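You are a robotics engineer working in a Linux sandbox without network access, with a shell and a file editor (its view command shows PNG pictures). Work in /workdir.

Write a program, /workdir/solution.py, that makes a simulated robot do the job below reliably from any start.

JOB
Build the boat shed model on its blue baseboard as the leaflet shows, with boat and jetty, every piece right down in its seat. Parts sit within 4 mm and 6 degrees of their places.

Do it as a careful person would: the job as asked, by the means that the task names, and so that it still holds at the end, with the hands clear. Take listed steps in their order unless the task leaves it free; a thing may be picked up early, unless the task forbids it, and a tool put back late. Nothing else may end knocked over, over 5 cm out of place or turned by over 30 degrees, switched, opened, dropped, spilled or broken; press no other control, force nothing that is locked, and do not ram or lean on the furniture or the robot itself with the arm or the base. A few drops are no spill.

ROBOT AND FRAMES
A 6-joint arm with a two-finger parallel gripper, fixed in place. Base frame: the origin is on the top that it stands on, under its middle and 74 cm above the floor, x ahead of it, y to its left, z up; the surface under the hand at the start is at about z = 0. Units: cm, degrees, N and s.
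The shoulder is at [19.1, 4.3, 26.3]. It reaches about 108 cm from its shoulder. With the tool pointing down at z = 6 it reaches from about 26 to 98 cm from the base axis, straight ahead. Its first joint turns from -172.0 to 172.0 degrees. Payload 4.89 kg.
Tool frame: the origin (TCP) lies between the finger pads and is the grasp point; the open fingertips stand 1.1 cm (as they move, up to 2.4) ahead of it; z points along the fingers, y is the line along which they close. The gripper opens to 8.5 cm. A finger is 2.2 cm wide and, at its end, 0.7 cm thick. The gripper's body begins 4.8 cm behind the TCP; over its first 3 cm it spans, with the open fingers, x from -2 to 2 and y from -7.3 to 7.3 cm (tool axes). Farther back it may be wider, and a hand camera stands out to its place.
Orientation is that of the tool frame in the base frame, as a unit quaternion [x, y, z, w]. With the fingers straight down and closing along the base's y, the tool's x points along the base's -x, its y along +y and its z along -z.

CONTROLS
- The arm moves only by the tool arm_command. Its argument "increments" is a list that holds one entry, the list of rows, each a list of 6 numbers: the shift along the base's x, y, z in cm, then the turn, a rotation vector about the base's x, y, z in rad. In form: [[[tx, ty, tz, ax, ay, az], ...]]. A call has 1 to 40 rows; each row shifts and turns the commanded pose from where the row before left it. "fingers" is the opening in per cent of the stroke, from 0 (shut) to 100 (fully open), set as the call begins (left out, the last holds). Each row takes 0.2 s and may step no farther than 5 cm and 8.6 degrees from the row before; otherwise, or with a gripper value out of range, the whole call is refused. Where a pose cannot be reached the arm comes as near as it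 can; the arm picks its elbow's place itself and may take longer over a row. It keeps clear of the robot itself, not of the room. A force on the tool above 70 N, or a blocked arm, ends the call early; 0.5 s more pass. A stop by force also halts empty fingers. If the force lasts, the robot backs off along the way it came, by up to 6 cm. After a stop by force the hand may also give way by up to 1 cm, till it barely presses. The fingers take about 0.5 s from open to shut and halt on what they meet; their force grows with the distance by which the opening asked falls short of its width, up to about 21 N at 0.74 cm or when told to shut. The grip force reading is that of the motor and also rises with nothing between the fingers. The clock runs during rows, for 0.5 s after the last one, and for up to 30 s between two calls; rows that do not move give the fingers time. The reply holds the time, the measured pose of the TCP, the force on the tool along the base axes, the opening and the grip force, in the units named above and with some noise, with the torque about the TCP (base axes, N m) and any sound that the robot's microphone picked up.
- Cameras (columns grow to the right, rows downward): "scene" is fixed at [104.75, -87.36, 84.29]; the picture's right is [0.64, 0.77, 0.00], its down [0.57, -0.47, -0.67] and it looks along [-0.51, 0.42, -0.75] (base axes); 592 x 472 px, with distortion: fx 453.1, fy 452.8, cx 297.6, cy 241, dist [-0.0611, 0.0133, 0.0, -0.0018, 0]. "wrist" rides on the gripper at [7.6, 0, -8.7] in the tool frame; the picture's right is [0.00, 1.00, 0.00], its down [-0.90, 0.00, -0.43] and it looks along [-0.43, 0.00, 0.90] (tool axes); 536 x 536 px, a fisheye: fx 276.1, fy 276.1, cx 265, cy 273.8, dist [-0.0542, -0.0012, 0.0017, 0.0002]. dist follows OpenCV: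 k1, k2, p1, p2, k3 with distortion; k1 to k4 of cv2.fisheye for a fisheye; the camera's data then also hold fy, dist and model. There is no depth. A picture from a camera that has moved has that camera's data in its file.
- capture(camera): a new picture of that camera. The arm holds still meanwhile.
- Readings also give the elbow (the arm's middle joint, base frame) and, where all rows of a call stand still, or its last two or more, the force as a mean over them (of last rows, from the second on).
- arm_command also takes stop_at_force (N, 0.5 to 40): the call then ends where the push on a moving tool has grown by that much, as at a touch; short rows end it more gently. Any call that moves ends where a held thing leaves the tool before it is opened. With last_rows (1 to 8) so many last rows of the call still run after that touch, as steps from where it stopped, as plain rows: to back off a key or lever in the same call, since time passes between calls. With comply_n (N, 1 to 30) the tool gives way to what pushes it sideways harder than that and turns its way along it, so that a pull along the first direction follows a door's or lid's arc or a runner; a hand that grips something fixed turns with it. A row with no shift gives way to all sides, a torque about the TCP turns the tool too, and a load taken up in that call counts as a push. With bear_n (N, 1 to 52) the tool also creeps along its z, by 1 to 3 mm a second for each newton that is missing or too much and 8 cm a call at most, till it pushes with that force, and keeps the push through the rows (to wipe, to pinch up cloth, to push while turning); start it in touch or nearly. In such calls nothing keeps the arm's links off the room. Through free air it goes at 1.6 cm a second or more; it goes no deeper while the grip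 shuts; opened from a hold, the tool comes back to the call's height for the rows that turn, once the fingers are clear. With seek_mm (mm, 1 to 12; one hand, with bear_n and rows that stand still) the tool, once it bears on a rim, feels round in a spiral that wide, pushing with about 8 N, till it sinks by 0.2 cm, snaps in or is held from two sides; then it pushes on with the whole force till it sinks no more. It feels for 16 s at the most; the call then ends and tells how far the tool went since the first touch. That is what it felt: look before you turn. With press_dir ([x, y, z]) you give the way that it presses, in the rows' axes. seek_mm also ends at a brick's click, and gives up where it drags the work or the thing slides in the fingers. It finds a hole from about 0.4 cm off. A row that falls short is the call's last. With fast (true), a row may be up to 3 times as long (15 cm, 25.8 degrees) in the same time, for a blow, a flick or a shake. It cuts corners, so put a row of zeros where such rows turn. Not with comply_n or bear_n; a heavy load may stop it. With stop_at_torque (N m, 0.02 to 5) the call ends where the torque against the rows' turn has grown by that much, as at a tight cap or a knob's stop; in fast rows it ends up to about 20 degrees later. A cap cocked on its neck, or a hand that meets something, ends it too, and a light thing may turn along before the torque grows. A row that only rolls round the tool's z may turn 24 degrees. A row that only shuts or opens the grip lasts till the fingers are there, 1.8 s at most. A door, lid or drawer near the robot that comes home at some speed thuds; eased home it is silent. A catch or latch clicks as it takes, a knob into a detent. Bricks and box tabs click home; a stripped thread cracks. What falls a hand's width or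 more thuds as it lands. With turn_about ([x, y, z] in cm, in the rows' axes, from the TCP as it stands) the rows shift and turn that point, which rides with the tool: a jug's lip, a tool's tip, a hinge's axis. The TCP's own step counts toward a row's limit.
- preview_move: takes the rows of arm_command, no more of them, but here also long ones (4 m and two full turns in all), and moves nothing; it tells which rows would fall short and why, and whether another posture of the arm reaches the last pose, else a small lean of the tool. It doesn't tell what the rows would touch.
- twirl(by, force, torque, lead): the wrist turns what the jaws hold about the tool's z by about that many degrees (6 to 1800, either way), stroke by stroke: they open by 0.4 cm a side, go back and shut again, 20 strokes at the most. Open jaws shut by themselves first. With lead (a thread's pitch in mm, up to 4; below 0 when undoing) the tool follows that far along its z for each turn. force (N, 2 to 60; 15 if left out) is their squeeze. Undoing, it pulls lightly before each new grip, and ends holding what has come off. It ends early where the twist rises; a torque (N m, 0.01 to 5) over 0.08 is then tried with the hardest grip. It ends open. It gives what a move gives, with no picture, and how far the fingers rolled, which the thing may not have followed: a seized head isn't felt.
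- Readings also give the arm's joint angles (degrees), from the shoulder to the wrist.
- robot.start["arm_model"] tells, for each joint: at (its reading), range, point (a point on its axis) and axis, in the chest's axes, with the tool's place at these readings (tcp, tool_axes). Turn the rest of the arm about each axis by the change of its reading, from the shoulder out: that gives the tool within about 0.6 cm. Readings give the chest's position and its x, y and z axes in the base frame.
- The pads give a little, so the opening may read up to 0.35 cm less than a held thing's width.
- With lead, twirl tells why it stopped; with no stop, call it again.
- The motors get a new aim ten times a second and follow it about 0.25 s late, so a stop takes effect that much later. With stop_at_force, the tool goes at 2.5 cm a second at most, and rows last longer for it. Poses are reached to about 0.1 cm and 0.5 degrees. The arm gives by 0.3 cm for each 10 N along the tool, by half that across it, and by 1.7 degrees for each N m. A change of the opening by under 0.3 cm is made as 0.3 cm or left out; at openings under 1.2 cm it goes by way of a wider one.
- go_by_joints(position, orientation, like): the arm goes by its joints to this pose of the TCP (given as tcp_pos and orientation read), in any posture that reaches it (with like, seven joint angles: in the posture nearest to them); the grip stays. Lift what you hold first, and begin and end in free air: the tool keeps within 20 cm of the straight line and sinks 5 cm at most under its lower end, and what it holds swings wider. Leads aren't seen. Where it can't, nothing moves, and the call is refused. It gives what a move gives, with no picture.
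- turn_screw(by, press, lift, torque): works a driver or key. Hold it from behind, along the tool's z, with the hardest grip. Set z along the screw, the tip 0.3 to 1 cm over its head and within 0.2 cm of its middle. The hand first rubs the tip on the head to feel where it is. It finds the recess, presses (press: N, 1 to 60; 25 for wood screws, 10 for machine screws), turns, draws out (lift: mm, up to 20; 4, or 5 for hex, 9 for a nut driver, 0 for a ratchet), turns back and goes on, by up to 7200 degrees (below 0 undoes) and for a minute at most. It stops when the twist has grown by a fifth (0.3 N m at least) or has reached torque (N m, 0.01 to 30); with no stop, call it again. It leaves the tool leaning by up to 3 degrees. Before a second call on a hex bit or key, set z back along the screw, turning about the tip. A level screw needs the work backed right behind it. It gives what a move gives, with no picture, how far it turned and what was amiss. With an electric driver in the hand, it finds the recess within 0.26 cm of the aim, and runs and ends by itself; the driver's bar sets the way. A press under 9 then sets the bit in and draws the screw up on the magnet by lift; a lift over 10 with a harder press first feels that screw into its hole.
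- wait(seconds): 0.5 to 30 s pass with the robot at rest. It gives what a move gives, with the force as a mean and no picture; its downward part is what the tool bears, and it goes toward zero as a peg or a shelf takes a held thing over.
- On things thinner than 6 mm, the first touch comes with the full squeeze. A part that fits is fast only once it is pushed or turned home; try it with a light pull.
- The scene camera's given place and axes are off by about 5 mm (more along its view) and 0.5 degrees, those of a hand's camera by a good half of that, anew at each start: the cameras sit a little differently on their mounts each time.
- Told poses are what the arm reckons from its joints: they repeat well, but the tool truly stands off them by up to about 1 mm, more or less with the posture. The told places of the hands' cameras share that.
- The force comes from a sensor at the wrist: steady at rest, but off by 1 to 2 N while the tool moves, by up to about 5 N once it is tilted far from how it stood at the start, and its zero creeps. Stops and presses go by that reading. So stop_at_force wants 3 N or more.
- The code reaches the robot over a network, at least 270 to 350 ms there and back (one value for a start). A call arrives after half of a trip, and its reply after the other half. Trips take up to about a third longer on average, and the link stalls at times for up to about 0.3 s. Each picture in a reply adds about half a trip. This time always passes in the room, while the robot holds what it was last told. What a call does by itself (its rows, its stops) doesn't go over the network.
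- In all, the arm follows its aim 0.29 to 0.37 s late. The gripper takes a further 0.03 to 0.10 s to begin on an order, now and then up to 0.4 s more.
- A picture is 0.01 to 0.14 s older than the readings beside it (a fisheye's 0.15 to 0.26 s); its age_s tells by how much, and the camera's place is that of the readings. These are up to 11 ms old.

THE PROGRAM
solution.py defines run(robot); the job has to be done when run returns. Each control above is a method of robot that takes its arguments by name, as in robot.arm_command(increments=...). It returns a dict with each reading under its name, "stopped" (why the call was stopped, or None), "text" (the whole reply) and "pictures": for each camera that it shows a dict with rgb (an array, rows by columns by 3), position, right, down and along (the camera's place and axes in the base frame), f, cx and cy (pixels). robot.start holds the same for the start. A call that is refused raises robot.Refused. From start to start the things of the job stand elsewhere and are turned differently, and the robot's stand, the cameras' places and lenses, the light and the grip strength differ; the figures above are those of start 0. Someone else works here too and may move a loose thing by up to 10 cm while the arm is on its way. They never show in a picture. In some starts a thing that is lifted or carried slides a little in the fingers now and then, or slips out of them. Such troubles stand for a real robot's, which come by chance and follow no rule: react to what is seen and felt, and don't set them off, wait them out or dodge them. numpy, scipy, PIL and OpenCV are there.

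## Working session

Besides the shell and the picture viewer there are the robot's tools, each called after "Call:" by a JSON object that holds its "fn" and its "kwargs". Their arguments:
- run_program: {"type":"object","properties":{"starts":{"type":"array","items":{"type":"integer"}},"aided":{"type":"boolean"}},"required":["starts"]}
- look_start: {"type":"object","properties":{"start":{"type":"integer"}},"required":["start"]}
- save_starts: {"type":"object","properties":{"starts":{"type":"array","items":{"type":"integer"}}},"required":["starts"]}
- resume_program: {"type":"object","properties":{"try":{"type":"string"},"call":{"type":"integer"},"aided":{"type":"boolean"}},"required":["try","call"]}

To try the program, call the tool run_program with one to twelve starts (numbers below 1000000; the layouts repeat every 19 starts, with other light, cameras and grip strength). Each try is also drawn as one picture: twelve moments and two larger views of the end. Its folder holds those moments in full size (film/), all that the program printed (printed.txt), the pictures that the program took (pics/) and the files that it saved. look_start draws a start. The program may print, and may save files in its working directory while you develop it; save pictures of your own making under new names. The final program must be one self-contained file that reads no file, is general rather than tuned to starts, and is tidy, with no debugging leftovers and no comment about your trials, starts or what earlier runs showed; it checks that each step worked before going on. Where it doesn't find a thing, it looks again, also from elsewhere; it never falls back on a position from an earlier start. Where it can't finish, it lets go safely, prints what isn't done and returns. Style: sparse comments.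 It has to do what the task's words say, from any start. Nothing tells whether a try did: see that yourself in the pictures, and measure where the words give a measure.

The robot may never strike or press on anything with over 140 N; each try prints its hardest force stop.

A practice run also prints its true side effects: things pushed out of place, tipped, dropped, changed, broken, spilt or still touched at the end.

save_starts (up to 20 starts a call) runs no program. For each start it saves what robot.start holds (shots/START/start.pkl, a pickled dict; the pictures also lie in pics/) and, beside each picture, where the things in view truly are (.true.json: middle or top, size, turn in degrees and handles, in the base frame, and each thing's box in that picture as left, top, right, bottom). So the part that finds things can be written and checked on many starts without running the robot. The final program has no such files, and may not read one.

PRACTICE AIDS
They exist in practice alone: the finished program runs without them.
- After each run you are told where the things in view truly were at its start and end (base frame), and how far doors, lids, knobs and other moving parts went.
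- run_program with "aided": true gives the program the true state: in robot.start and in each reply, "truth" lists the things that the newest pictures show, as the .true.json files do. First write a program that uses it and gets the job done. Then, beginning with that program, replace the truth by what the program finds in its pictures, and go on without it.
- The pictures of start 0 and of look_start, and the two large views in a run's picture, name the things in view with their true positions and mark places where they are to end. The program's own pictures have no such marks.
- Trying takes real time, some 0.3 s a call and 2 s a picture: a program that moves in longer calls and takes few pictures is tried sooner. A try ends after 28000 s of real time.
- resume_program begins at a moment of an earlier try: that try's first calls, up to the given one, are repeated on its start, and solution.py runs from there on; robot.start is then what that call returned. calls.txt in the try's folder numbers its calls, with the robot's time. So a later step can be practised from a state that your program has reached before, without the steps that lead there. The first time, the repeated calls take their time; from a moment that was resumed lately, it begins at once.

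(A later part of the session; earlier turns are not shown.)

View /workdir/runs/024_start94/film.png

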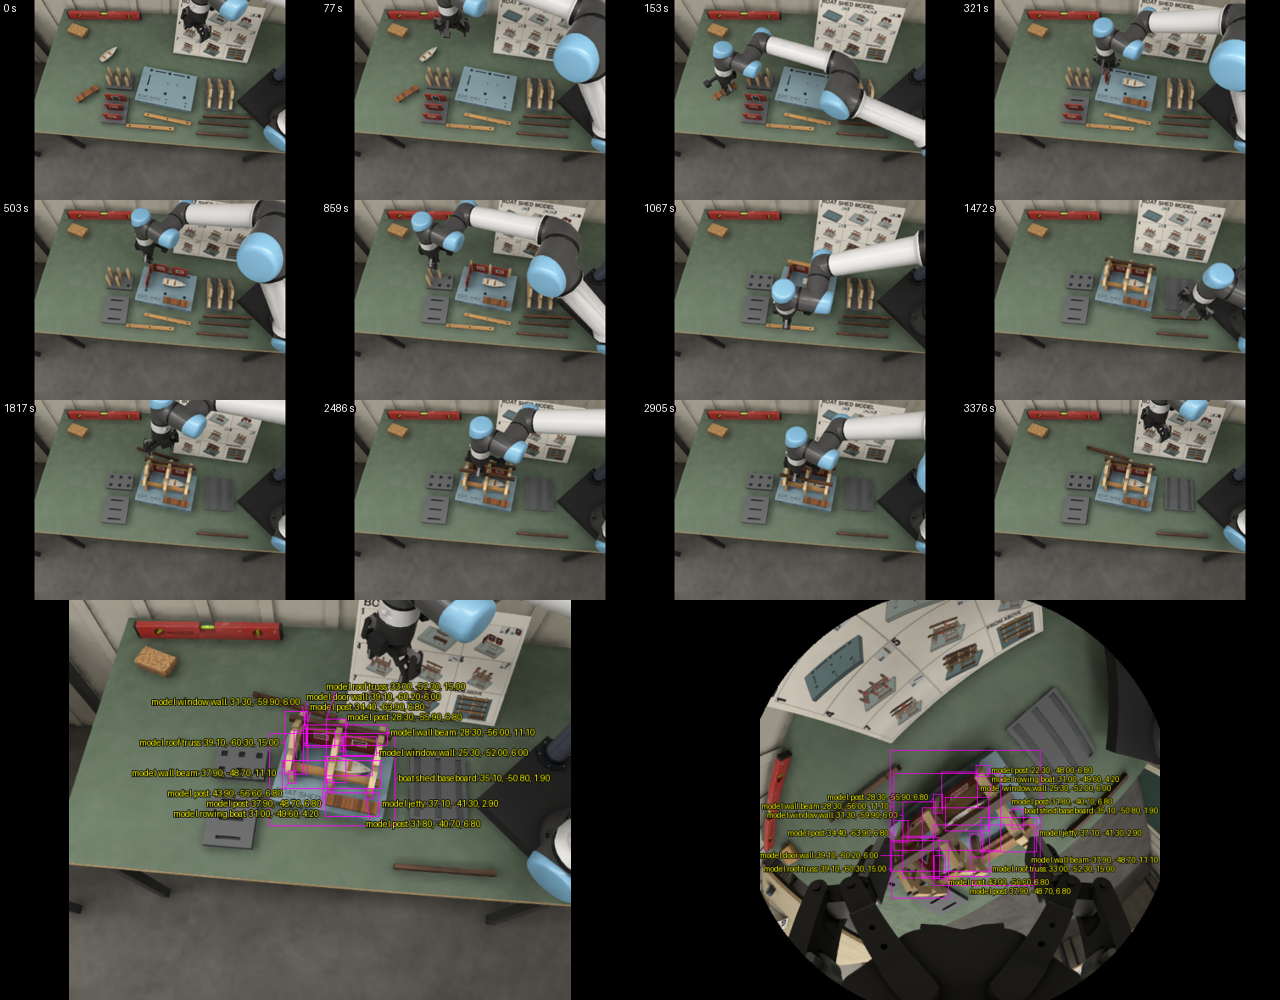

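```bash
cd /workdir && cp -r src src_bak5 && wc -l src/*.py && cat build.sh && cat src/a_geom.py src/b_parts.py
```

```text
  201 src/a_geom.py
   87 src/b_parts.py
  370 src/c_view.py
  263 src/d_arm.py
  186 src/e_kit.py
  732 src/f_job.py
 1839 total
#!/bin/bash
# ./build.sh [exp files] : dev build with logging ; ./build.sh final : stripped build
cd /workdir
if [ "$1" = final ]; then cat src/*.py | grep -v '#D$' > solution.py; else cat src/*.py exp/dbg.py $@ > solution.py; fi
python3 -m py_compile solution.py
import collections
import contextlib
import copy
import functools
import itertools

import cv2
import numpy as np
from scipy import ndimage
from scipy.spatial import ConvexHull, cKDTree
from scipy.spatial.distance import cdist
from scipy.spatial.transform import Rotation

EX, EY, EZ = np.eye(3)


# ---------------------------------------------------------------- frames

def frame(rot=None, pos=(0, 0, 0)):
    m = np.eye(4)
    if rot is not None:
        m[:3, :3] = rot
    m[:3, 3] = pos
    return m


def spin(vec):
    return Rotation.from_rotvec(vec).as_matrix()


def rotvec(rot):
    return Rotation.from_matrix(rot[:3, :3]).as_rotvec()


def at(x=0.0, y=0.0, z=0.0, yaw=0.0):
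    return frame(spin(EZ * np.radians(yaw)), (x, y, z))


def turned(axis, deg):
    return frame(spin(axis * np.radians(deg)))


def swing(a, b):
    """The shortest turn from one direction to another."""
    axis = np.cross(a, b)
    return frame(spin(unit(axis + 1e-9 * EX) * np.arctan2(np.linalg.norm(axis), a @ b)))


def about(point, turn):
    return at(*point) @ turn @ inv(at(*point))


def inv(m):
    return frame(m[:3, :3].T, -m[:3, :3].T @ m[:3, 3])


def apply(m, pts):
    return np.asarray(pts, float) @ m[:3, :3].T + m[:3, 3]


def unit(v):
    return v / (np.linalg.norm(v, axis=-1, keepdims=True) + 1e-12)


def wrap(deg, period=360.0):
    return (deg + period / 2) % period - period / 2


def heading(v):
    return np.degrees(np.arctan2(v[1], v[0]))


def yaw_of(m):
    return heading(m[:3, 0])


def tilt_of(m):
    return np.degrees(np.arccos(np.clip(m[2, 2], -1, 1)))


def shifted(m, d):
    return frame(m[:3, :3], m[:3, 3] + d)


def raised(m, z):
    return shifted(m, EZ * (z - m[2, 3]))


def apart(a, b):
    return np.linalg.norm(a[:3, 3] - b[:3, 3]), np.degrees(np.linalg.norm(rotvec(inv(a) @ b)))


# ---------------------------------------------------------------- shapes

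def box(x0, x1, y0, y1, z0, z1):
    return np.array(list(itertools.product((x0, x1), (y0, y1), (z0, z1))), float)


def slab(outline, axis, lo, hi):
    return np.array([np.insert(np.array(p, float), axis, h) for p in outline for h in (lo, hi)])


def rect(x, y, dx, dy, z):
    return [(x + a * dx / 2, y + b * dy / 2, z) for a, b in ((-1, -1), (1, -1), (1, 1), (-1, 1))]


def ring(x, y, r, z, n=12):
    r = r / np.cos(np.pi / n)
    return [(x + r * np.cos(a), y + r * np.sin(a), z) for a in np.arange(n) * 2 * np.pi / n]


def along(a, b, step):
    a, b = np.array(a, float), np.array(b, float)
    length = np.linalg.norm(b - a)
    n = max(1, int(round(length / step)))
    s = 0.5 + (np.arange(n) + 0.5 - n / 2) / n * max(0.0, 1 - 0.1 / length)
    return a + s[:, None] * (b - a), np.tile(unit(b - a), (n, 1))


def skin(solids, step=0.6):
    """Points spread over the faces of convex solids."""
    pts = []
    for solid in solids:
        for tri in solid[ConvexHull(solid).simplices]:
            n = int(np.linalg.norm(tri - tri[[1, 2, 0]], axis=1).max() / step) + 1
            mix = [(i, j, n - i - j) for i in range(n + 1) for j in range(n + 1 - i)]
            pts.append(np.array(mix) @ tri / n)
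    pts = np.vstack(pts)
    thinned = pts[np.unique(np.rint(pts / (step * 0.8)), axis=0, return_index=True)[1]]
    return np.vstack([thinned, *solids])


class Shape:
    """Convex solids, upright rods and outlines drawn on faces, with points along their edges."""
    colour = None

    def __init__(self, solids, rods=(), loops=(), step=0.3, creases=True):
        rod_solids = [np.array(ring(x, y, r * 0.9, z0, 8) + ring(x, y, r * 0.9, z1, 8))
                      for x, y, r, z0, z1 in rods]
        hulls = [ConvexHull(s) for s in list(solids) + rod_solids]
        planes = [np.unique(h.equations.round(6) + 0.0, axis=0) for h in hulls]
        most = max(map(len, planes))
        self.planes = np.array([p[np.arange(most) % len(p)] for p in planes])
        self.solids = [h.points for h in hulls]
        self.corners = np.vstack(self.solids)
        self.lo, self.hi = self.corners.min(0), self.corners.max(0)
        self.middle, self.size = (self.lo + self.hi) / 2, self.hi - self.lo
        rows = [np.zeros((0, 10))]
        for hull in hulls[:len(solids) if creases else 0]:
            for pts, tan in self._edges(hull, step):
                rows.append(np.c_[pts, tan, np.zeros((len(pts), 4))][self._is_crease(pts, tan[0])])
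        for loop in loops:
            face = unit(np.cross(np.subtract(loop[1], loop[0]), np.subtract(loop[2], loop[0])))
            for a, b in zip(loop, loop[1:] + loop[:1]):
                pts, tan = along(a, b, step)
                rows.append(np.c_[pts, tan, np.tile(np.r_[face, 0], (len(pts), 1))])
        for x, y, r, z0, z1 in rods:
            pts, tan = along((x, y, z0), (x, y, z1), step / 2)
            rows += [np.c_[pts, tan, np.tile((0, 0, 0, side), (len(pts), 1))] for side in (r, -r)]
        self.edge = np.repeat(np.arange(len(rows)), [len(r) for r in rows])
        rows = np.vstack(rows)
        self.pts, self.tan, self.face, self.radius = rows[:, :3], rows[:, 3:6], rows[:, 6:9], rows[:, 9]

    @staticmethod
    def _edges(hull, step):
        for i, (face, others) in enumerate(zip(hull.simplices, hull.neighbors)):
            for k, j in enumerate(others):
                if j > i and hull.equations[i, :3] @ hull.equations[j, :3] < 0.94:
                    yield along(*hull.points[np.delete(face, k)], step)

    def _is_crease(self, pts, tan):
        a = unit(np.cross(tan, EX if abs(tan[0]) < 0.7 else EY))
        ang = (np.arange(36) + 0.5) * np.pi / 18
        around = 0.02 * (np.cos(ang)[:, None] * a + np.sin(ang)[:, None] * np.cross(tan, a))
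        inside = self.depth((pts[:, None] + around).reshape(-1, 3)) > -1e-4
        return inside.reshape(len(pts), -1).mean(1) < 0.45

    def skin(self):
        return skin(self.solids)

    def moved(self, m):
        other = copy.copy(self)
        normals = self.planes[..., :3] @ m[:3, :3].T
        other.planes = np.dstack([normals, self.planes[..., 3] - normals @ m[:3, 3]])
        other.pts, other.tan, other.face = apply(m, self.pts), self.tan @ m[:3, :3].T, self.face @ m[:3, :3].T
        return other

    def depth(self, pts):
        return -(pts @ self.planes[..., :3].transpose(0, 2, 1) + self.planes[:, None, :, 3]).max(2).min(0)

    def hides(self, pts, eye, grow):
        """Which of the points lie behind this shape, grown by a margin, as seen from the eye."""
        normals, offsets = self.planes[..., :3], self.planes[..., 3] - grow
        start = (normals @ eye + offsets)[:, None]
        slope = (pts - eye) @ normals.transpose(0, 2, 1)
        slope[np.abs(slope) < 1e-9] = 1e-9
        t = -start / slope
        enter = np.where(slope < 0, t, 0).max(2)
        leave = np.where(slope > 0, t, 1).min(2)
        return (np.maximum(enter, 0) < np.minimum(leave, 1)).any(0)


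# ---------------------------------------------------------------- the kit
# Each part's origin is under its middle, x along its length. The baseboard's is on its top face.

SOCKETS = [(x, y) for y in (8.5, -3.5) for x in (-10, 0, 10)]
BOARD = Shape([box(-14.5, 14.5, -10, 10, -3, 0)], creases=False, loops=(
    [rect(0, 0, 29, 20, 0)]
    + [rect(x, y, 1.48, 1.48, 0) for x, y in SOCKETS]
    + [rect(-5, 8.5, 6.08, 0.68, 0), rect(5, 8.5, 6.08, 0.68, 0), rect(-10, 2.5, 0.68, 6.08, 0)]
    + [ring(x, y, 0.35, 0, 8) for x in (1.2, 11.2) for y in (-6.5, -8.3)]))
POST = Shape([box(-0.7, 0.7, -0.7, 0.7, 0, 9.5)], rods=[(0, 0, 0.34, 9.5, 11.35)], step=0.15)
BEAM = Shape([box(-11.8, 11.8, -0.9, 0.9, 0, 1.2)], loops=[ring(x, 0, 0.38, 1.2) for x in (-10, 0, 10)], step=0.25)


def wall(half, trim):
    x, z0, z1 = trim
    return Shape([box(-half, half, -0.3, 0.3, 1.2, 8.4), box(-3, 3, -0.3, 0.3, 0, 1.3)],
                 loops=[[(-x, y, z0), (x, y, z0), (x, y, z1), (-x, y, z1)] for y in (-0.33, 0.33)], step=0.15)


def truss():
    def roof(x):
        return 1.2 + 0.7 * (8.5 - x)
    half = [[(8.5, 1.2), (5.25, roof(5.25)), (5.25, 1.37), (5.5, 1.2)],
            [(5.5, 1.2), (5.5, 3.0), (3.95, 3.0), (3.95, 2.28)],
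            [(3.95, 2.28), (3.95, roof(3.95)), (0.65, roof(0.65)), (0.65, 4.6)]]
    solids = [box(-8.5, 8.5, -0.7, 0.7, 0, 1.2), box(-0.65, 0.65, -0.7, 0.7, 1.2, 5.8)]
    solids += [slab([(s * x, z) for x, z in part], 1, -0.7, 0.7) for part in half for s in (-1, 1)]
    return Shape(solids, step=0.25)


def purlin():
    feet = [(-12.5, -10.75), (-9.25, -0.75), (0.75, 9.25), (10.75, 12.5)]
    return Shape([box(-12.5, 12.5, -0.6, 0.6, 0.4, 1.9)] + [box(a, b, -0.6, 0.6, 0, 0.5) for a, b in feet], step=0.25)


def boat():
    def around(side, z):
        return [(x, y, z) for x, y in side] + [(x, -y, z) for x, y in side[-2::-1]]
    rim = around([(-5.95, 1.4), (-2.95, 1.9), (0.65, 1.9), (3.55, 1.15), (5.95, 0)], 2.3)
    well = around([(-5.65, 1.15), (-2.93, 1.6), (0.61, 1.6), (3.45, 0.87), (5.25, 0)], 2.3)
    band = around([(-5.95, 1.34), (-2.95, 1.82), (0.65, 1.82), (3.32, 1.1), (5.53, 0)], 0.8)
    keel = around([(-5.95, 1.31), (-2.95, 1.78), (0.65, 1.78), (3.19, 1.08), (5.3, 0)], 0)
    return Shape([np.array(rim + keel)], loops=[rim, well, band, keel], creases=False, step=0.2)


WINDOW_WALL, DOOR_WALL = wall(4.1, (1.95, 4.1, 6.85)), wall(5.1, (1.85, 1.25, 7.2))
TRUSS, PURLIN, BOAT = truss(), purlin(), boat()
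JETTY = Shape([box(-6.45, 6.45, -1.6, 1.6, 3.0, 3.8)],
              rods=[(x, y, 0.3, 0.1, 3.0) for x in (-5, 5) for y in (-0.9, 0.9)], step=0.2)


# ---------------------------------------------------------------- the furniture and the hand

STAND = Shape([box(-15.5, 15.3, -22, 22, 7, 10)], creases=False)
PARTITION = Shape([box(0, 50, -200, 200, 0, 200)], creases=False)
LEAFLET = Shape([slab([(0, 0), (0, 0.3), (15, 26.3), (15, 0)], 1, -21, 21)], creases=False,
                loops=[[(0, -21, 0.3), (0, 21, 0.3), (15, 21, 26.3), (15, -21, 26.3)]], step=0.5)


def tip_ahead(gap):
    return np.sqrt(5.7 ** 2 - (gap / 2 - 0.6) ** 2) - 3.3


def hand_solids(gap):
    g, tip = gap / 2, tip_ahead(gap)
    solids = [box(-1.6, 1.6, -4.2, 4.2, -9, -5.3), box(-3.75, 3.75, -4.2, 4.2, -14, -8)]
    for s in (-1, 1):
        outer = [(g + 0.15, tip - 4.0), (g + 2.9, tip - 4.0), (max(g + 3.2, 5.9), tip - 7.2), (4, -9), (g + 0.15, -6)]
        inner = [(g + 0.1, tip - 5.3), (g + 1.4, tip - 4.9), (2, -9), (0.6, -9), (0.6, -6.5)]
        solids += [box(-1.1, 1.1, s * (g + 0.02), s * (g + 0.7), tip - 4.0, tip),
                   box(-0.8, 0.8, s * (g + 0.7), s * (g + 1.45), tip - 4.0, tip - 0.65),
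                   slab([(s * y, z) for y, z in outer], 0, -1.4, 1.4),
                   slab([(s * y, z) for y, z in inner], 0, -1.95, 1.95)]
    return solids


@functools.lru_cache(maxsize=None)
def hand_shape(gap):
    return Shape(hand_solids(gap), creases=False)


@functools.lru_cache(maxsize=None)
def hand_skin(gap):
    fittings = [box(3.5, 9.8, -1.6, 1.6, -12, -8.1), box(-7.2, -3.5, -2, 2, -13.5, -8.3)]
    return skin(hand_solids(gap) + fittings)
```

```bash
cd /workdir && cat src/f_job.py | head -520
```

```text
# ---------------------------------------------------------------- the job

class Failed(Exception):
    pass


class NotFound(Exception):
    pass


Plan = collections.namedtuple("Plan", "cost turn grip gap direct")

# Rounds of viewpoints: distance from the first joint, angle from the baseboard's bearing, turn of the hand.
STATIONS = (((34, 22, 90), (36, -6, -50), (58, 18, 80), (78, 14, 60), (96, 14, 140), (96, -4, -140), (78, -6, -70)),
            ((88, 4, -110), (70, 4, 0), (46, 6, 130), (40, 28, 20), (58, 24, -60), (96, -12, 140), (96, 20, -140)),
            ((50, -25, -90), (75, -22, -120), (100, -18, 150), (100, 25, -150), (70, 30, 120)))
# The tries at a seat, in steps of a kind's two probes.
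TRIES = np.array([(0, 0), (0, 0), (1, 0), (-1, 0), (0, 1), (0, -1), (2, 0), (-2, 0), (1, 1), (-1, -1), (1, -1), (-1, 1)])


class Part:
    def __init__(self, kind, pose):
        self.kind, self.pose = kind, pose
        self.step, self.seat = None, None

    @property
    def middle(self):
        return apply(self.pose, self.kind.shape.middle)

    @property
    def footing(self):
        """A level frame at its middle, x along its longest level extent."""
        axes = self.pose[:2, :3] * self.kind.shape.size
        return at(*self.middle, heading(axes[:, np.linalg.norm(axes, axis=0).argmax()]))


def level(pose, z):
    return at(*pose[:2, 3], z, yaw_of(pose))


class Builder:
    def __init__(self, robot):
        self.arm = Arm(robot)
        self.home = self.arm.pose
        self.board, self.table = None, None
        self.parts, self.racks, self.missing = [], [], []
        self.furniture = [(STAND, np.eye(4))]
        self.held, self.hold, self.gripped, self.width, self.direct = None, None, None, 0.0, False
        self.board_in_doubt, self.model_in_doubt = False, False
        self.setbacks, self.rng = 0, np.random.default_rng(0)

    # -------- what is where

    def bodies(self, without=None):
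        for part in self.seated():
            part.pose = self.board @ part.seat
        if self.held:
            self.held.pose = self.arm.pose @ self.hold
        return [(p.kind.shape, p.pose) for p in self.parts if p is not without]

    def fixtures(self):
        return self.racks + ([] if self.board is None else [(BOARD, self.board)])

    def surroundings(self, part=None):
        return self.bodies(part) + self.fixtures() + self.furniture

    def room(self, without=None):
        return Room(self.arm, self.bodies(without or self.held) + self.fixtures(), self.furniture)

    def seated(self):
        return [p for p in self.parts if p.seat is not None]

    def loose(self, kind):
        return [p for p in self.parts if p.kind is kind and p.seat is None]

    def wanted(self, kind):
        return sum(k is kind for k, _ in STEPS) - sum(p.kind is kind for p in self.parts)

    def steps_left(self):
        return [k for k in range(len(STEPS)) if not any(p.step == k for p in self.seated())]

    def built_height(self):
        return 3 + max([0.7] + [p.seat[2, 3] + p.kind.shape.hi[2] for p in self.seated()])

    def lose(self, part, why):
        self.bodies()
        self.parts.remove(part)
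        self.missing.append(part)
        if part is self.held:
            self.held = None
        raise Failed(f"the {part.kind.name} {why}")

    # -------- getting about

    def check_grip(self):
        if self.held and self.arm.gap < self.width / 2:
            self.model_in_doubt = True
            self.lose(self.held, "slipped out of the fingers")

    def checked(self, stopped):
        self.check_grip()
        if stopped:
            raise Failed("the hand was held up on its way")

    def travel(self, *goals, gap=None):
        """Goes to the first of the goals to which there is a clear way, and tells its number."""
        arm, room = self.arm, self.room()
        load = apply(self.hold, self.held.kind.shape.skin) if self.held else None
        for k, goal in enumerate(goals):
            for poses in itertools.islice(room.routes(goal, max(arm.gap, gap or 0), load), 5):
                if arm.allows(poses):
                    self.checked(arm.follow(poses, gap=gap))
                    return k
        raise Failed("there is no clear way for the hand")

    def vantage(self, pos, height, turn):
        """A pose over a place with the camera's side turned away from the robot's by turn; it leans to reach far."""
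        out = self.arm.outward(pos)
        for lean in range(0, 31, 5):
            pose = leaning((pos[0], pos[1], height), out, lean, heading(out) + 180 + turn)
            if self.arm.posture(pose)[1] > 20:
                break
        return self.arm.drawn_in(pose, 20)

    def look_from(self, pos, height, turn):
        inward = unit(((self.home if self.board is None else self.board)[:3, 3] - pos) * (1, 1, 0))
        self.travel(*[self.vantage(pos + inward * far, height + far / 3, turn) for far in (0, 6, 12, 18)],
                    gap=None if self.held else 8.5)
        return self.arm.look()

    def look_around(self, pos, height):
        """Views of a place from four sides."""
        out = self.arm.outward(pos)
        return [self.look_from(pos - apply(at(yaw=turn), out) * 7, height, turn) for turn in (135, 45, -45, -135)]

    def rise(self):
        """Straight up, till the hand and what it holds are above the model."""
        arm = self.arm
        lowest = arm.pose[2, 3] - 2.5
        if self.held:
            lowest = apply(arm.pose @ self.hold, self.held.kind.shape.corners)[:, 2].min()
        if lowest < self.built_height() + 1.5:
            arm.go(shifted(arm.pose, EZ * (self.built_height() + 2 - lowest)), 1.0)

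    # -------- finding the baseboard

    def board_in(self, view, area):
        """The baseboard's pose, with whatever is built on it, as one view shows it."""
        fits = []
        for _, x, y, yaw in spot([view], BOARD_MARKS, area, 1, step=0.5):
            for turn, dx, dy in itertools.product((0, 180), (0, -2, 2), (0, -2, 2)):
                guess = at(x, y, 3, yaw + turn) @ at(dx, dy)
                others = [(p.kind.shape, p.pose if p.seat is None else guess @ p.seat) for p in self.parts]
                if self.board is None or abs(wrap(yaw_of(guess) - yaw_of(self.board))) < 90:
                    fits.append(Fit([view], BOARD, guess, (2, 2, 0.5, 0.6, 0.6, 4), others, (1.6, 1.6, 0.3, 0, 0, 5)))
        best = max(fits, key=lambda f: f.score, default=None)
        if best: log('  board_in', best.pose, best.score, best.count)  #D
        if best and best.score > 0.7 and best.count > 200:
            return level(best.pose, 3)

    def find_board(self):
        arm = self.arm
        first = heading(arm.outward(arm.pose[:3, 3]))
        for turn in (0, 35, 70, -35):
            seen = spot([arm.look_scene()], BOARD_MARKS, around(arm.shoulder, 105), 1, step=0.5)
            places = [np.array([x, y, 0]) for merit, x, y, _ in seen if merit > 0.45]
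            for place in places + [arm.shoulder + apply(at(yaw=first + turn), (55, 0, 0))]:
                board = self.board_in(self.look_from(place, 36, 0), around(arm.pose[:3, 3], 40))
                if board is not None:
                    return board
        raise Failed("the baseboard was not found")

    def regain_board(self):
        for turn in (0, 90, -90, 150):
            view = self.look_from(self.board[:3, 3], 34, turn)
            board = self.board if self.check_board(view) else self.board_in(view, around(self.board[:3, 3], 16))
            if board is not None:
                self.board, self.board_in_doubt = board, False
                return
        raise Failed("the baseboard was not found again")

    def check_board(self, view):
        fit = Fit([view], BOARD, level(self.board, 3), (1, 1, 0.1, 0.15, 0.15, 2), self.bodies(), (0.8, 0.8, 0, 0, 0, 2))
        log('  board', inv(self.board) @ fit.pose, fit.score, fit.count, fit.support[[0, 1, 5]])  #D
        if fit.score > 0.55 and fit.support[:2].min() > 0.38:
            self.board = fit.pose
            return True

    def calibrate(self):
        arm = self.arm
        for _ in range(4):
            self.board, views = self.find_board(), []
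            for turn, pitch in ((-125, 0), (-45, 22), (40, -12), (125, 10)):
                self.travel(self.vantage(self.board[:3, 3], 18, turn) @ turned(EY, pitch))
                views.append(arm.look())
            fits = [Fit([v], BOARD, self.board, (1, 1, 0.5, 0.6, 0.6, 2), span=(0.8, 0.8, 0.5, 0, 0, 1.5))
                    for v in views]
            log('calib fits', np.array([f.score for f in fits]))  #D
            if min(f.score for f in fits) > 0.6:
                self.board, rms = calibrate(views, BOARD, self.board, arm.mount)
                log('calib', self.board, rms, offset(np.eye(4), arm.mount))  #D
                if rms < 0.35:
                    return
                arm.mount[:] = np.eye(4)
        raise Failed("the hand's camera could not be aligned on the baseboard")

    # -------- finding parts

    def credit(self, views, kind, fit, others):
        """How far the edges and the colour bear out a fit; above 1 it is trusted."""
        seen, right = np.sum([v.share(kind.colour, apply(fit.pose, kind.inside), others) for v in views], 0)
        tint = right / max(seen, 3)
        credit = min(fit.score / 0.6, fit.support[:2].min() / 0.42, tint / 0.45, fit.count / 40)
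        if credit > 0.75: log('  cand', kind.name, fit.pose, fit.score, fit.count, fit.support[:2], tint, credit)  #D
        return credit

    def taken(self, kind, pose):
        pts = apply(pose, kind.inside)
        return any((shape.depth(apply(inv(where), pts)) > -0.15).mean() > 0.25
                   for shape, where in self.bodies() + [(BOARD, self.board)])

    def rest_of(self, views):
        return [view.without(self.bodies()) for view in views]

    def upright_fits(self, views, kind, area):
        """Fits at the places where the colour suggests a part that stands as it was stored."""
        marks = [(kind.colour, kind.inside + EZ * kind.foot)] + (BOAT_MARKS if kind is rowing_boat else [])
        turns, play = ((0, 30, 60), 15) if kind is post else ((0,), 5)
        others, fits = self.surroundings(), []
        for _, x, y, yaw in spot(self.rest_of(views), marks, area, self.wanted(kind) + 4, max(180, kind.period)):
            poses = [at(x, y, kind.foot, yaw + turn) for turn in turns]
            fits += [Fit(views, kind.shape, pose, (1, 1, 0.08, 0.2, 0.2, 10), others, (0.8, 0.8, 0, 0, 0, play))
                     for pose in poses if not self.taken(kind, pose)]
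        return fits

    def slanted_fits(self, views, kind, area):
        """Fits for a part that may lie in any way on the table or on other things."""
        shape, others, room = kind.shape, self.surroundings(), self.room()
        levers = np.linalg.norm(np.cross((shape.corners - shape.middle)[:, None], np.eye(3)), axis=2).max(0)
        span = np.r_[0.6, 0.6, 0.6, np.minimum(18, np.degrees(0.7 / levers))]

        def fitted(pose, span):
            return Fit(views, shape, pose, span * 2, others, span, pose @ at(*shape.middle))

        def rests(pose, within):
            pts = apply(pose, shape.skin)
            return pts[:, 2].min() > -within and (pts[:, 2] - room.height(pts, 0.4)).min() < within

        def balanced(pose):
            pts = apply(pose, shape.skin)
            feet = np.float32(pts[pts[:, 2] - room.height(pts, 0.6) < 1.6, :2])
            return cv2.pointPolygonTest(cv2.convexHull(feet), apply(pose, shape.middle)[:2], True) > -1

        def settled(pose):
            turn = swing(pose[:3, :3] @ kind.stance(pose[2, :3])[1][2, :3], EZ)
            pose = about(apply(pose, shape.middle), turn) @ pose
            pts = apply(pose, shape.skin)
            return shifted(pose, EZ * (room.height(pts) - pts[:, 2]).max())

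        poses = tumble(self.rest_of(views), kind.colour, kind.core, [stance[:3, :3] for _, stance in kind.stances],
                       area, self.built_height() + 10, max(0.3, (area[1] - area[0]).max() / 250))
        poses = [pose @ turn for pose in itertools.islice((p for p in poses if rests(p, 2.2)), 5) for turn in kind.lookalikes]
        fits = sorted((fitted(p, span) for p in poses if not self.taken(kind, p)), key=lambda f: -f.evidence)
        fits = [fitted(pose, span / 2) for f in fits[:6] for pose in (f.pose, settled(f.pose))]
        for fit in fits:
            if kind is beam and fit.pose[2, 2] < 0:
                fit.pose = fit.pose @ about(shape.middle, turned(EX, 180))
        return [f for f in fits if rests(f.pose, 1.6) and apply(f.pose, shape.corners)[:, 2].min() > -0.4
                and (f.score > 0.72 or balanced(f.pose))]

    def adopt(self, views, kind, fits):
        """Adds the parts that the best fits show, as far as any of the kind are wanted. Tells whether it added any."""
        known = len(self.parts)
        for fit in sorted(fits, key=lambda f: -f.evidence):
            if (self.wanted(kind) and fit.count > 150 and not self.taken(kind, fit.pose)
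                    and self.credit(views, kind, fit, self.surroundings()) > 1):
                self.parts.append(Part(kind, fit.pose))
                if kind.rack and tilt_of(fit.pose) < 2 and abs(fit.pose[2, 3] - kind.foot) < 0.2:
                    self.racks.append((kind.rack, fit.pose))
                log('found', kind.name, fit.pose, fit.score)  #D
        return len(self.parts) > known

    def gather(self, views, area, fallen):
        """Adds the wanted parts that the views show. Tells whether all parts are known now."""
        for kind in KINDS:
            while self.wanted(kind):
                fits = self.upright_fits(views, kind, area) + (self.slanted_fits(views, kind, area) if fallen else [])
                if not self.adopt(views, kind, fits):
                    break
        return not any(map(self.wanted, KINDS))

    def find_leaflet(self, views, area):
        fits = [Fit(views, LEAFLET, at(x, y, 0, yaw), (3, 3, 0.1, 0.2, 0.2, 5), span=(2, 3, 0, 0, 0, 5))
                for _, x, y, yaw in spot(views, LEAFLET_MARKS, area, 3, 360, 1.0)]
        best = max(fits, key=lambda f: f.evidence, default=None)
        if best: log('leaflet', best.pose, best.score, best.count)  #D
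        if best and best.score > 0.6:
            self.furniture.append((LEAFLET, best.pose))

    def survey(self, fallen):
        """Looks over the table till every part is known."""
        arm, area = self.arm, around(self.board[:3, 3], 62)
        bearing = heading(arm.outward(self.board[:3, 3]))
        for stations in STATIONS:
            views = [self.look_from(arm.shoulder + apply(at(yaw=bearing + aside), (radius, 0, 0)), 28, turn)
                     for radius, aside, turn in stations]
            if not self.table:
                self.table = Table(views, area, arm.shoulder)
                self.furniture.append((PARTITION, self.table.back))
            if not any(shape is LEAFLET for shape, _ in self.furniture):
                self.find_leaflet(views, area)
            if self.gather(views, area, fallen):
                return

    def forget_moved(self, views, place):
        """Forgets the loose parts near a place that the views no longer show."""
        for part in [p for p in self.parts if p.seat is None and np.linalg.norm((p.middle - place)[:2]) < 15]:
            others = self.surroundings(part)
            fit = Fit(views, part.kind.shape, part.pose, (0.2, 0.2, 0.05, 0.3, 0.3, 2), others, pivot=part.footing)
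            if fit.count > 150 and self.credit(views, part.kind, fit, others) < 0.7:
                log('forgot', part.kind.name, part.pose, fit.score)  #D
                self.parts.remove(part)

    def regain(self, part):
        """Looks for a part round the place where it was last, then everywhere."""
        for height in (24, 30):
            views = self.look_around(part.middle, height)
            self.forget_moved(views, part.middle)
            if self.gather(views, around(part.middle, 22), fallen=True):
                break
        else:
            self.survey(fallen=True)
        self.missing.clear()

    def refit(self, part, view):
        kind, others = part.kind, self.surroundings(part)
        lean = 0.15 if tilt_of(part.pose) < 1.5 else 0.5
        fit = Fit([view], kind.shape, part.pose, (1, 1, 0.05, lean, lean, 6), others, (1, 1, 0, 0, 0, 5), part.footing)
        log('refit', kind.name, inv(part.pose) @ fit.pose, fit.score, fit.count, fit.support)  #D
        if self.credit([view], kind, fit, others) < 0.88:
            self.lose(part, "is not where it was")
        part.pose = fit.pose

    # -------- picking

    def opening(self, room, tool, width):
        """The widest opening with which the hand can come down to this grip, or None."""
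        way = tool, backed(tool, 2), backed(tool, 4)
        if not too_flat(tool) and all(map(self.arm.reaches, way)) and room.admits(tool, width, 0.2):
            gaps = (min(8.5, width + extra) for extra in (2.2, 1.3, 0.7))
            return next((gap for gap in gaps if all(room.admits(p, gap, 0.2) for p in way)), None)

    def targets(self, room, kind, hold, width, seat):
        """The seat's equivalent turns that the hand can serve, each with how far above the seat it has to let go."""
        for turn in kind.turns:
            tool = self.board @ seat @ turn @ inv(hold)
            if self.arm.reaches(tool, 20):
                for short in np.arange(0, 1.05 if kind is post else 0.05, 0.1):
                    if room.admits(shifted(tool, EZ * short), width + 0.6, 0.2, above=0.1):
                        yield seat @ turn, short
                        break

    def ranked(self, part, seat, grips, turns):
        """The grips that the hand can reach, best first. After setbacks the order is shuffled somewhat."""
        room, found = self.room(part), []
        for grip in grips + [None]:
            found.sort(key=lambda plan: plan.cost)
            while found and (grip is None or found[0].cost < grip.cost):
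                yield found.pop(0)
            for turn in turns if grip else ():
                tool = part.pose @ turn @ grip.tool
                gap = self.opening(room, tool, grip.width)
                if gap:
                    direct = grip.firm and any(self.targets(room, part.kind, inv(grip.tool), grip.width, seat))
                    cost = grip.cost + abs(self.arm.posture(tool)[2]) / 900 + 0.3 * (gap < grip.width + 1)
                    cost += 3 * (not direct) + self.rng.uniform(0, 0.4) * max(0, self.setbacks - 1)
                    found.append(Plan(cost, turn, grip, gap, direct))

    def plans(self, part, seat):
        kind = part.kind
        yield from self.ranked(part, seat, kind.grips, kind.turns[:max(1, len(kind.turns) // 2)])
        yield from self.ranked(part, seat, kind.odd_grips(tuple(part.pose[2, :3].round(2))), kind.turns[:1])

    def plan(self, part, seat):
        arm = self.arm
        for plan in itertools.islice(self.plans(part, seat), 24):
            tool = part.pose @ plan.turn @ plan.grip.tool
            above = arm.drawn_in(shifted(tool, EZ * 12 + arm.outward(tool[:3, 3]) * 8))
            if arm.allows(arm.path(arm.pose, above, 20, 45) + [backed(tool, 4), backed(tool, -0.2)]):
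                return plan

    def clear_of(self, part, tool):
        """The tool drawn back along its axis till the fingers are off the part."""
        while part.kind.shape.depth(apply(inv(part.pose) @ tool, hand_skin(0.0))).max() > -1.3:
            tool = backed(tool, 0.3)
        return tool

    def hovers(self, part, tool, gap, lowest):
        """Poses over a grip from which the camera sees the part."""
        room, near, out = self.room(), self.clear_of(part, tool), self.arm.outward(tool[:3, 3])
        for rise in np.arange(max(0.3, lowest - near[2, 3]), 30):
            pose = self.arm.drawn_in(shifted(near, EZ * rise))
            if room.admits(pose, gap, 0.8):
                break
        return [pose] + [self.arm.drawn_in(shifted(pose, out * far)) for far in (3, 6)]

    def hook(self, tip, aside, turn):
        """The least leaning pose that brings the open hand's outer fingertip to a place just over the table."""
        out = self.arm.outward(tip)
        toward = apply(at(yaw=aside), out)
        for lean in range(50):
            pose = leaning((tip[0], tip[1], 1.4 + np.sin(np.radians(lean))), toward, lean, heading(toward) + turn)
            outer = np.sign(pose[:3, 1] @ out)
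            pose = pose @ turned(EX, -6 * outer) @ at(0, -4.6 * outer, -tip_ahead(8.5))
            if self.arm.reaches(pose):
                return pose

    def strokes(self, part):
        """Hand poses for drawing a part inward by its far side, the best stroke first."""
        full, rest = self.room(), self.room(part)
        outline, found = apply(part.pose, part.kind.shape.skin) * (1, 1, 0), []
        length, side = part.footing[:3, :2].T
        side = side * np.sign(side @ self.arm.outward(part.middle))
        for x, aside, turn in itertools.product((0, -1.5, 1.5, -3, 3, -4, 4, -5, 5), (-20, 20, -30, 30, -45, 45, -60, 60), (0, 180)):
            for far in np.arange(2.0, 4.6, 0.25):
                tip = part.middle * (1, 1, 0) + length * x + side * far
                first = self.hook(tip, aside, turn)
                if first is None or full.admits(first, 8.5, 0.2, above=0.1):
                    break
            else:
                continue
            way, poses = -unit(side * 10 + length * x), []
            for pull in np.arange(0, 8 - abs(x) / 2, 0.5):
                pose = self.hook(tip + way * pull, aside, turn)
                if pose is None or not rest.admits(pose, 8.5, 0.4, above=0.1) or rest.height(outline + way * pull, 2.0).any():
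                    break
                poses.append(pose)
            if len(poses) > 6:
                found.append((abs(x) - len(poses) / 2 - tilt_of(poses[0]) / 5, poses))
                log('stroke',x,aside,turn,far,len(poses),180-tilt_of(poses[0]),180-tilt_of(poses[-1]),self.arm.posture(poses[0]).round(),found[-1][0])  #D
        return [poses for _, poses in sorted(found, key=lambda f: f[0])]

    def rake(self, part):
        """Draws a part that lies on the table, but out of reach of a grip, toward the robot."""
        arm = self.arm
        self.refit(part, self.look_from(part.middle, max(16, self.built_height() + 4), 150))
        strokes = self.strokes(part) if part.middle[2] < 2.1 else []
        if not strokes:
            self.lose(part, "lies where the hand cannot take it")
        first, *rest = strokes[0]
        log('rake', first, rest[-1], len(rest))  #D
        self.travel(arm.drawn_in(shifted(first, EZ * 3)), gap=8.5)
        if not arm.go(first, 0.4, stop_at_force=6):
            arm.follow(rest, stop_at_force=8)
            arm.slide(unit(first[:3, 3] - rest[-1][:3, 3]) * 0.6, 0.3)
        self.lose(part, "was drawn nearer")

    def pick(self, part, plan):
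        arm, (_, turn, grip, gap, direct) = self.arm, plan
        log('plan', part.kind.name, grip.desc, gap, direct)  #D
        for lowest in (self.built_height() + 4, 0):
            goals = self.hovers(part, part.pose @ turn @ grip.tool, max(gap, 6.0), lowest)
            if lowest or apart(goals[0], arm.pose)[0] > 3:
                self.travel(*goals, gap=max(gap, 6.0))
                self.refit(part, arm.look())
        tool = part.pose @ turn @ grip.tool
        near = self.clear_of(part, tool)
        self.checked(arm.go(arm.drawn_in(raised(near, max(near[2, 3], arm.pose[2, 3]))), gap=gap, rest=3))
        if arm.follow(arm.path(arm.pose, near, 0.5) + arm.path(near, tool, 0.5), stop_at_force=6):
            arm.go(near, 0.5)
            self.lose(part, "could not be reached without touching something")
        hold = inv(arm.pose) @ part.pose @ turn
        arm.grip(0)
        log('gripped', arm.gap, arm.force, inv(grip.tool) @ inv(hold))  #D
        if abs(arm.gap - grip.width) > 0.4:
            arm.grip(gap)
            arm.go(near, 0.5)
            self.lose(part, "was missed by the fingers")
        across = hold[:3, :3] @ grip.axis
        turn = swing(across, EY * np.sign(across[1]))
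        squared = about(EZ * (tip_ahead(grip.width) - 1), turn) @ hold
        self.held, self.width, tilt = part, arm.gap, tilt_of(part.pose)
        self.hold = self.gripped = shifted(squared, -EY * apply(squared, grip.centre)[1])
        self.checked(arm.go(arm.drawn_in(shifted(arm.aim, (part.pose[:3, 2] if tilt < 20 else EZ) * 3.0)), 0.5))
        if tilt > 2 or apart(turn, np.eye(4))[1] > 3:
            self.measure_hold([self.hold, hold])

    # -------- carrying and setting down

    def pads(self):
        """The place between the pads, with y across them and z as near to straight down as that allows."""
        tool = self.arm.pose @ at(z=tip_ahead(self.width) - 1)
        return tool @ turned(EY, np.degrees(np.arctan2(-tool[2, 0], -tool[2, 2])))

    def measure_hold(self, guesses):
        """Finds how the part sits in the fingers when it may have shifted or turned in any way."""
        part, view, pads = self.held, self.arm.look(), self.pads()
        fits = [Fit([view], part.kind.shape, self.arm.pose @ guess, (0.3, 0.2, 0.4, 3, 4, 3), self.surroundings(part),
                    (0.5, 0.4, 0.8, 6, 8, 4), pads) for guess in guesses]
        fit = max(fits, key=lambda f: f.score)
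        for f in fits: log('  measured', offset(pads, f.pose @ inv(part.pose) @ pads) * (1, 1, 1, 57, 57, 57), f.score, f.count)  #D
        if fit.score > 0.5:
            self.hold = self.gripped = inv(self.arm.pose) @ fit.pose

    def check_hold(self, view):
        """Follows the part as it slides down or swings between the pads."""
        part, pads, pose = self.held, self.pads(), self.arm.pose @ self.gripped
        steady, swung = (Fit([view], part.kind.shape, pose, (0.05, 0.08, 0.5, 0.15, pitch, 0.15),
                             self.surroundings(part), (0, 0.15, 1.0, 0, span, 0), pads) for pitch, span in ((0.35, 0), (4, 10)))
        for f in steady, swung: log('  hold', offset(pads, f.pose @ inv(pose) @ pads) * (1, 1, 1, 57, 57, 57), f.score, f.count, f.support[[0, 2, 4]])  #D
        fit = swung if swung.score > steady.score and swung.support[4] > steady.support[4] + 0.2 else steady
        if fit.score > 0.5:
            self.hold = inv(self.arm.pose) @ fit.pose
            if fit is swung or apart(fit.pose, pose)[0] > 0.3:
                self.gripped = self.hold
                log('SLID')  #D

    def release(self):
```

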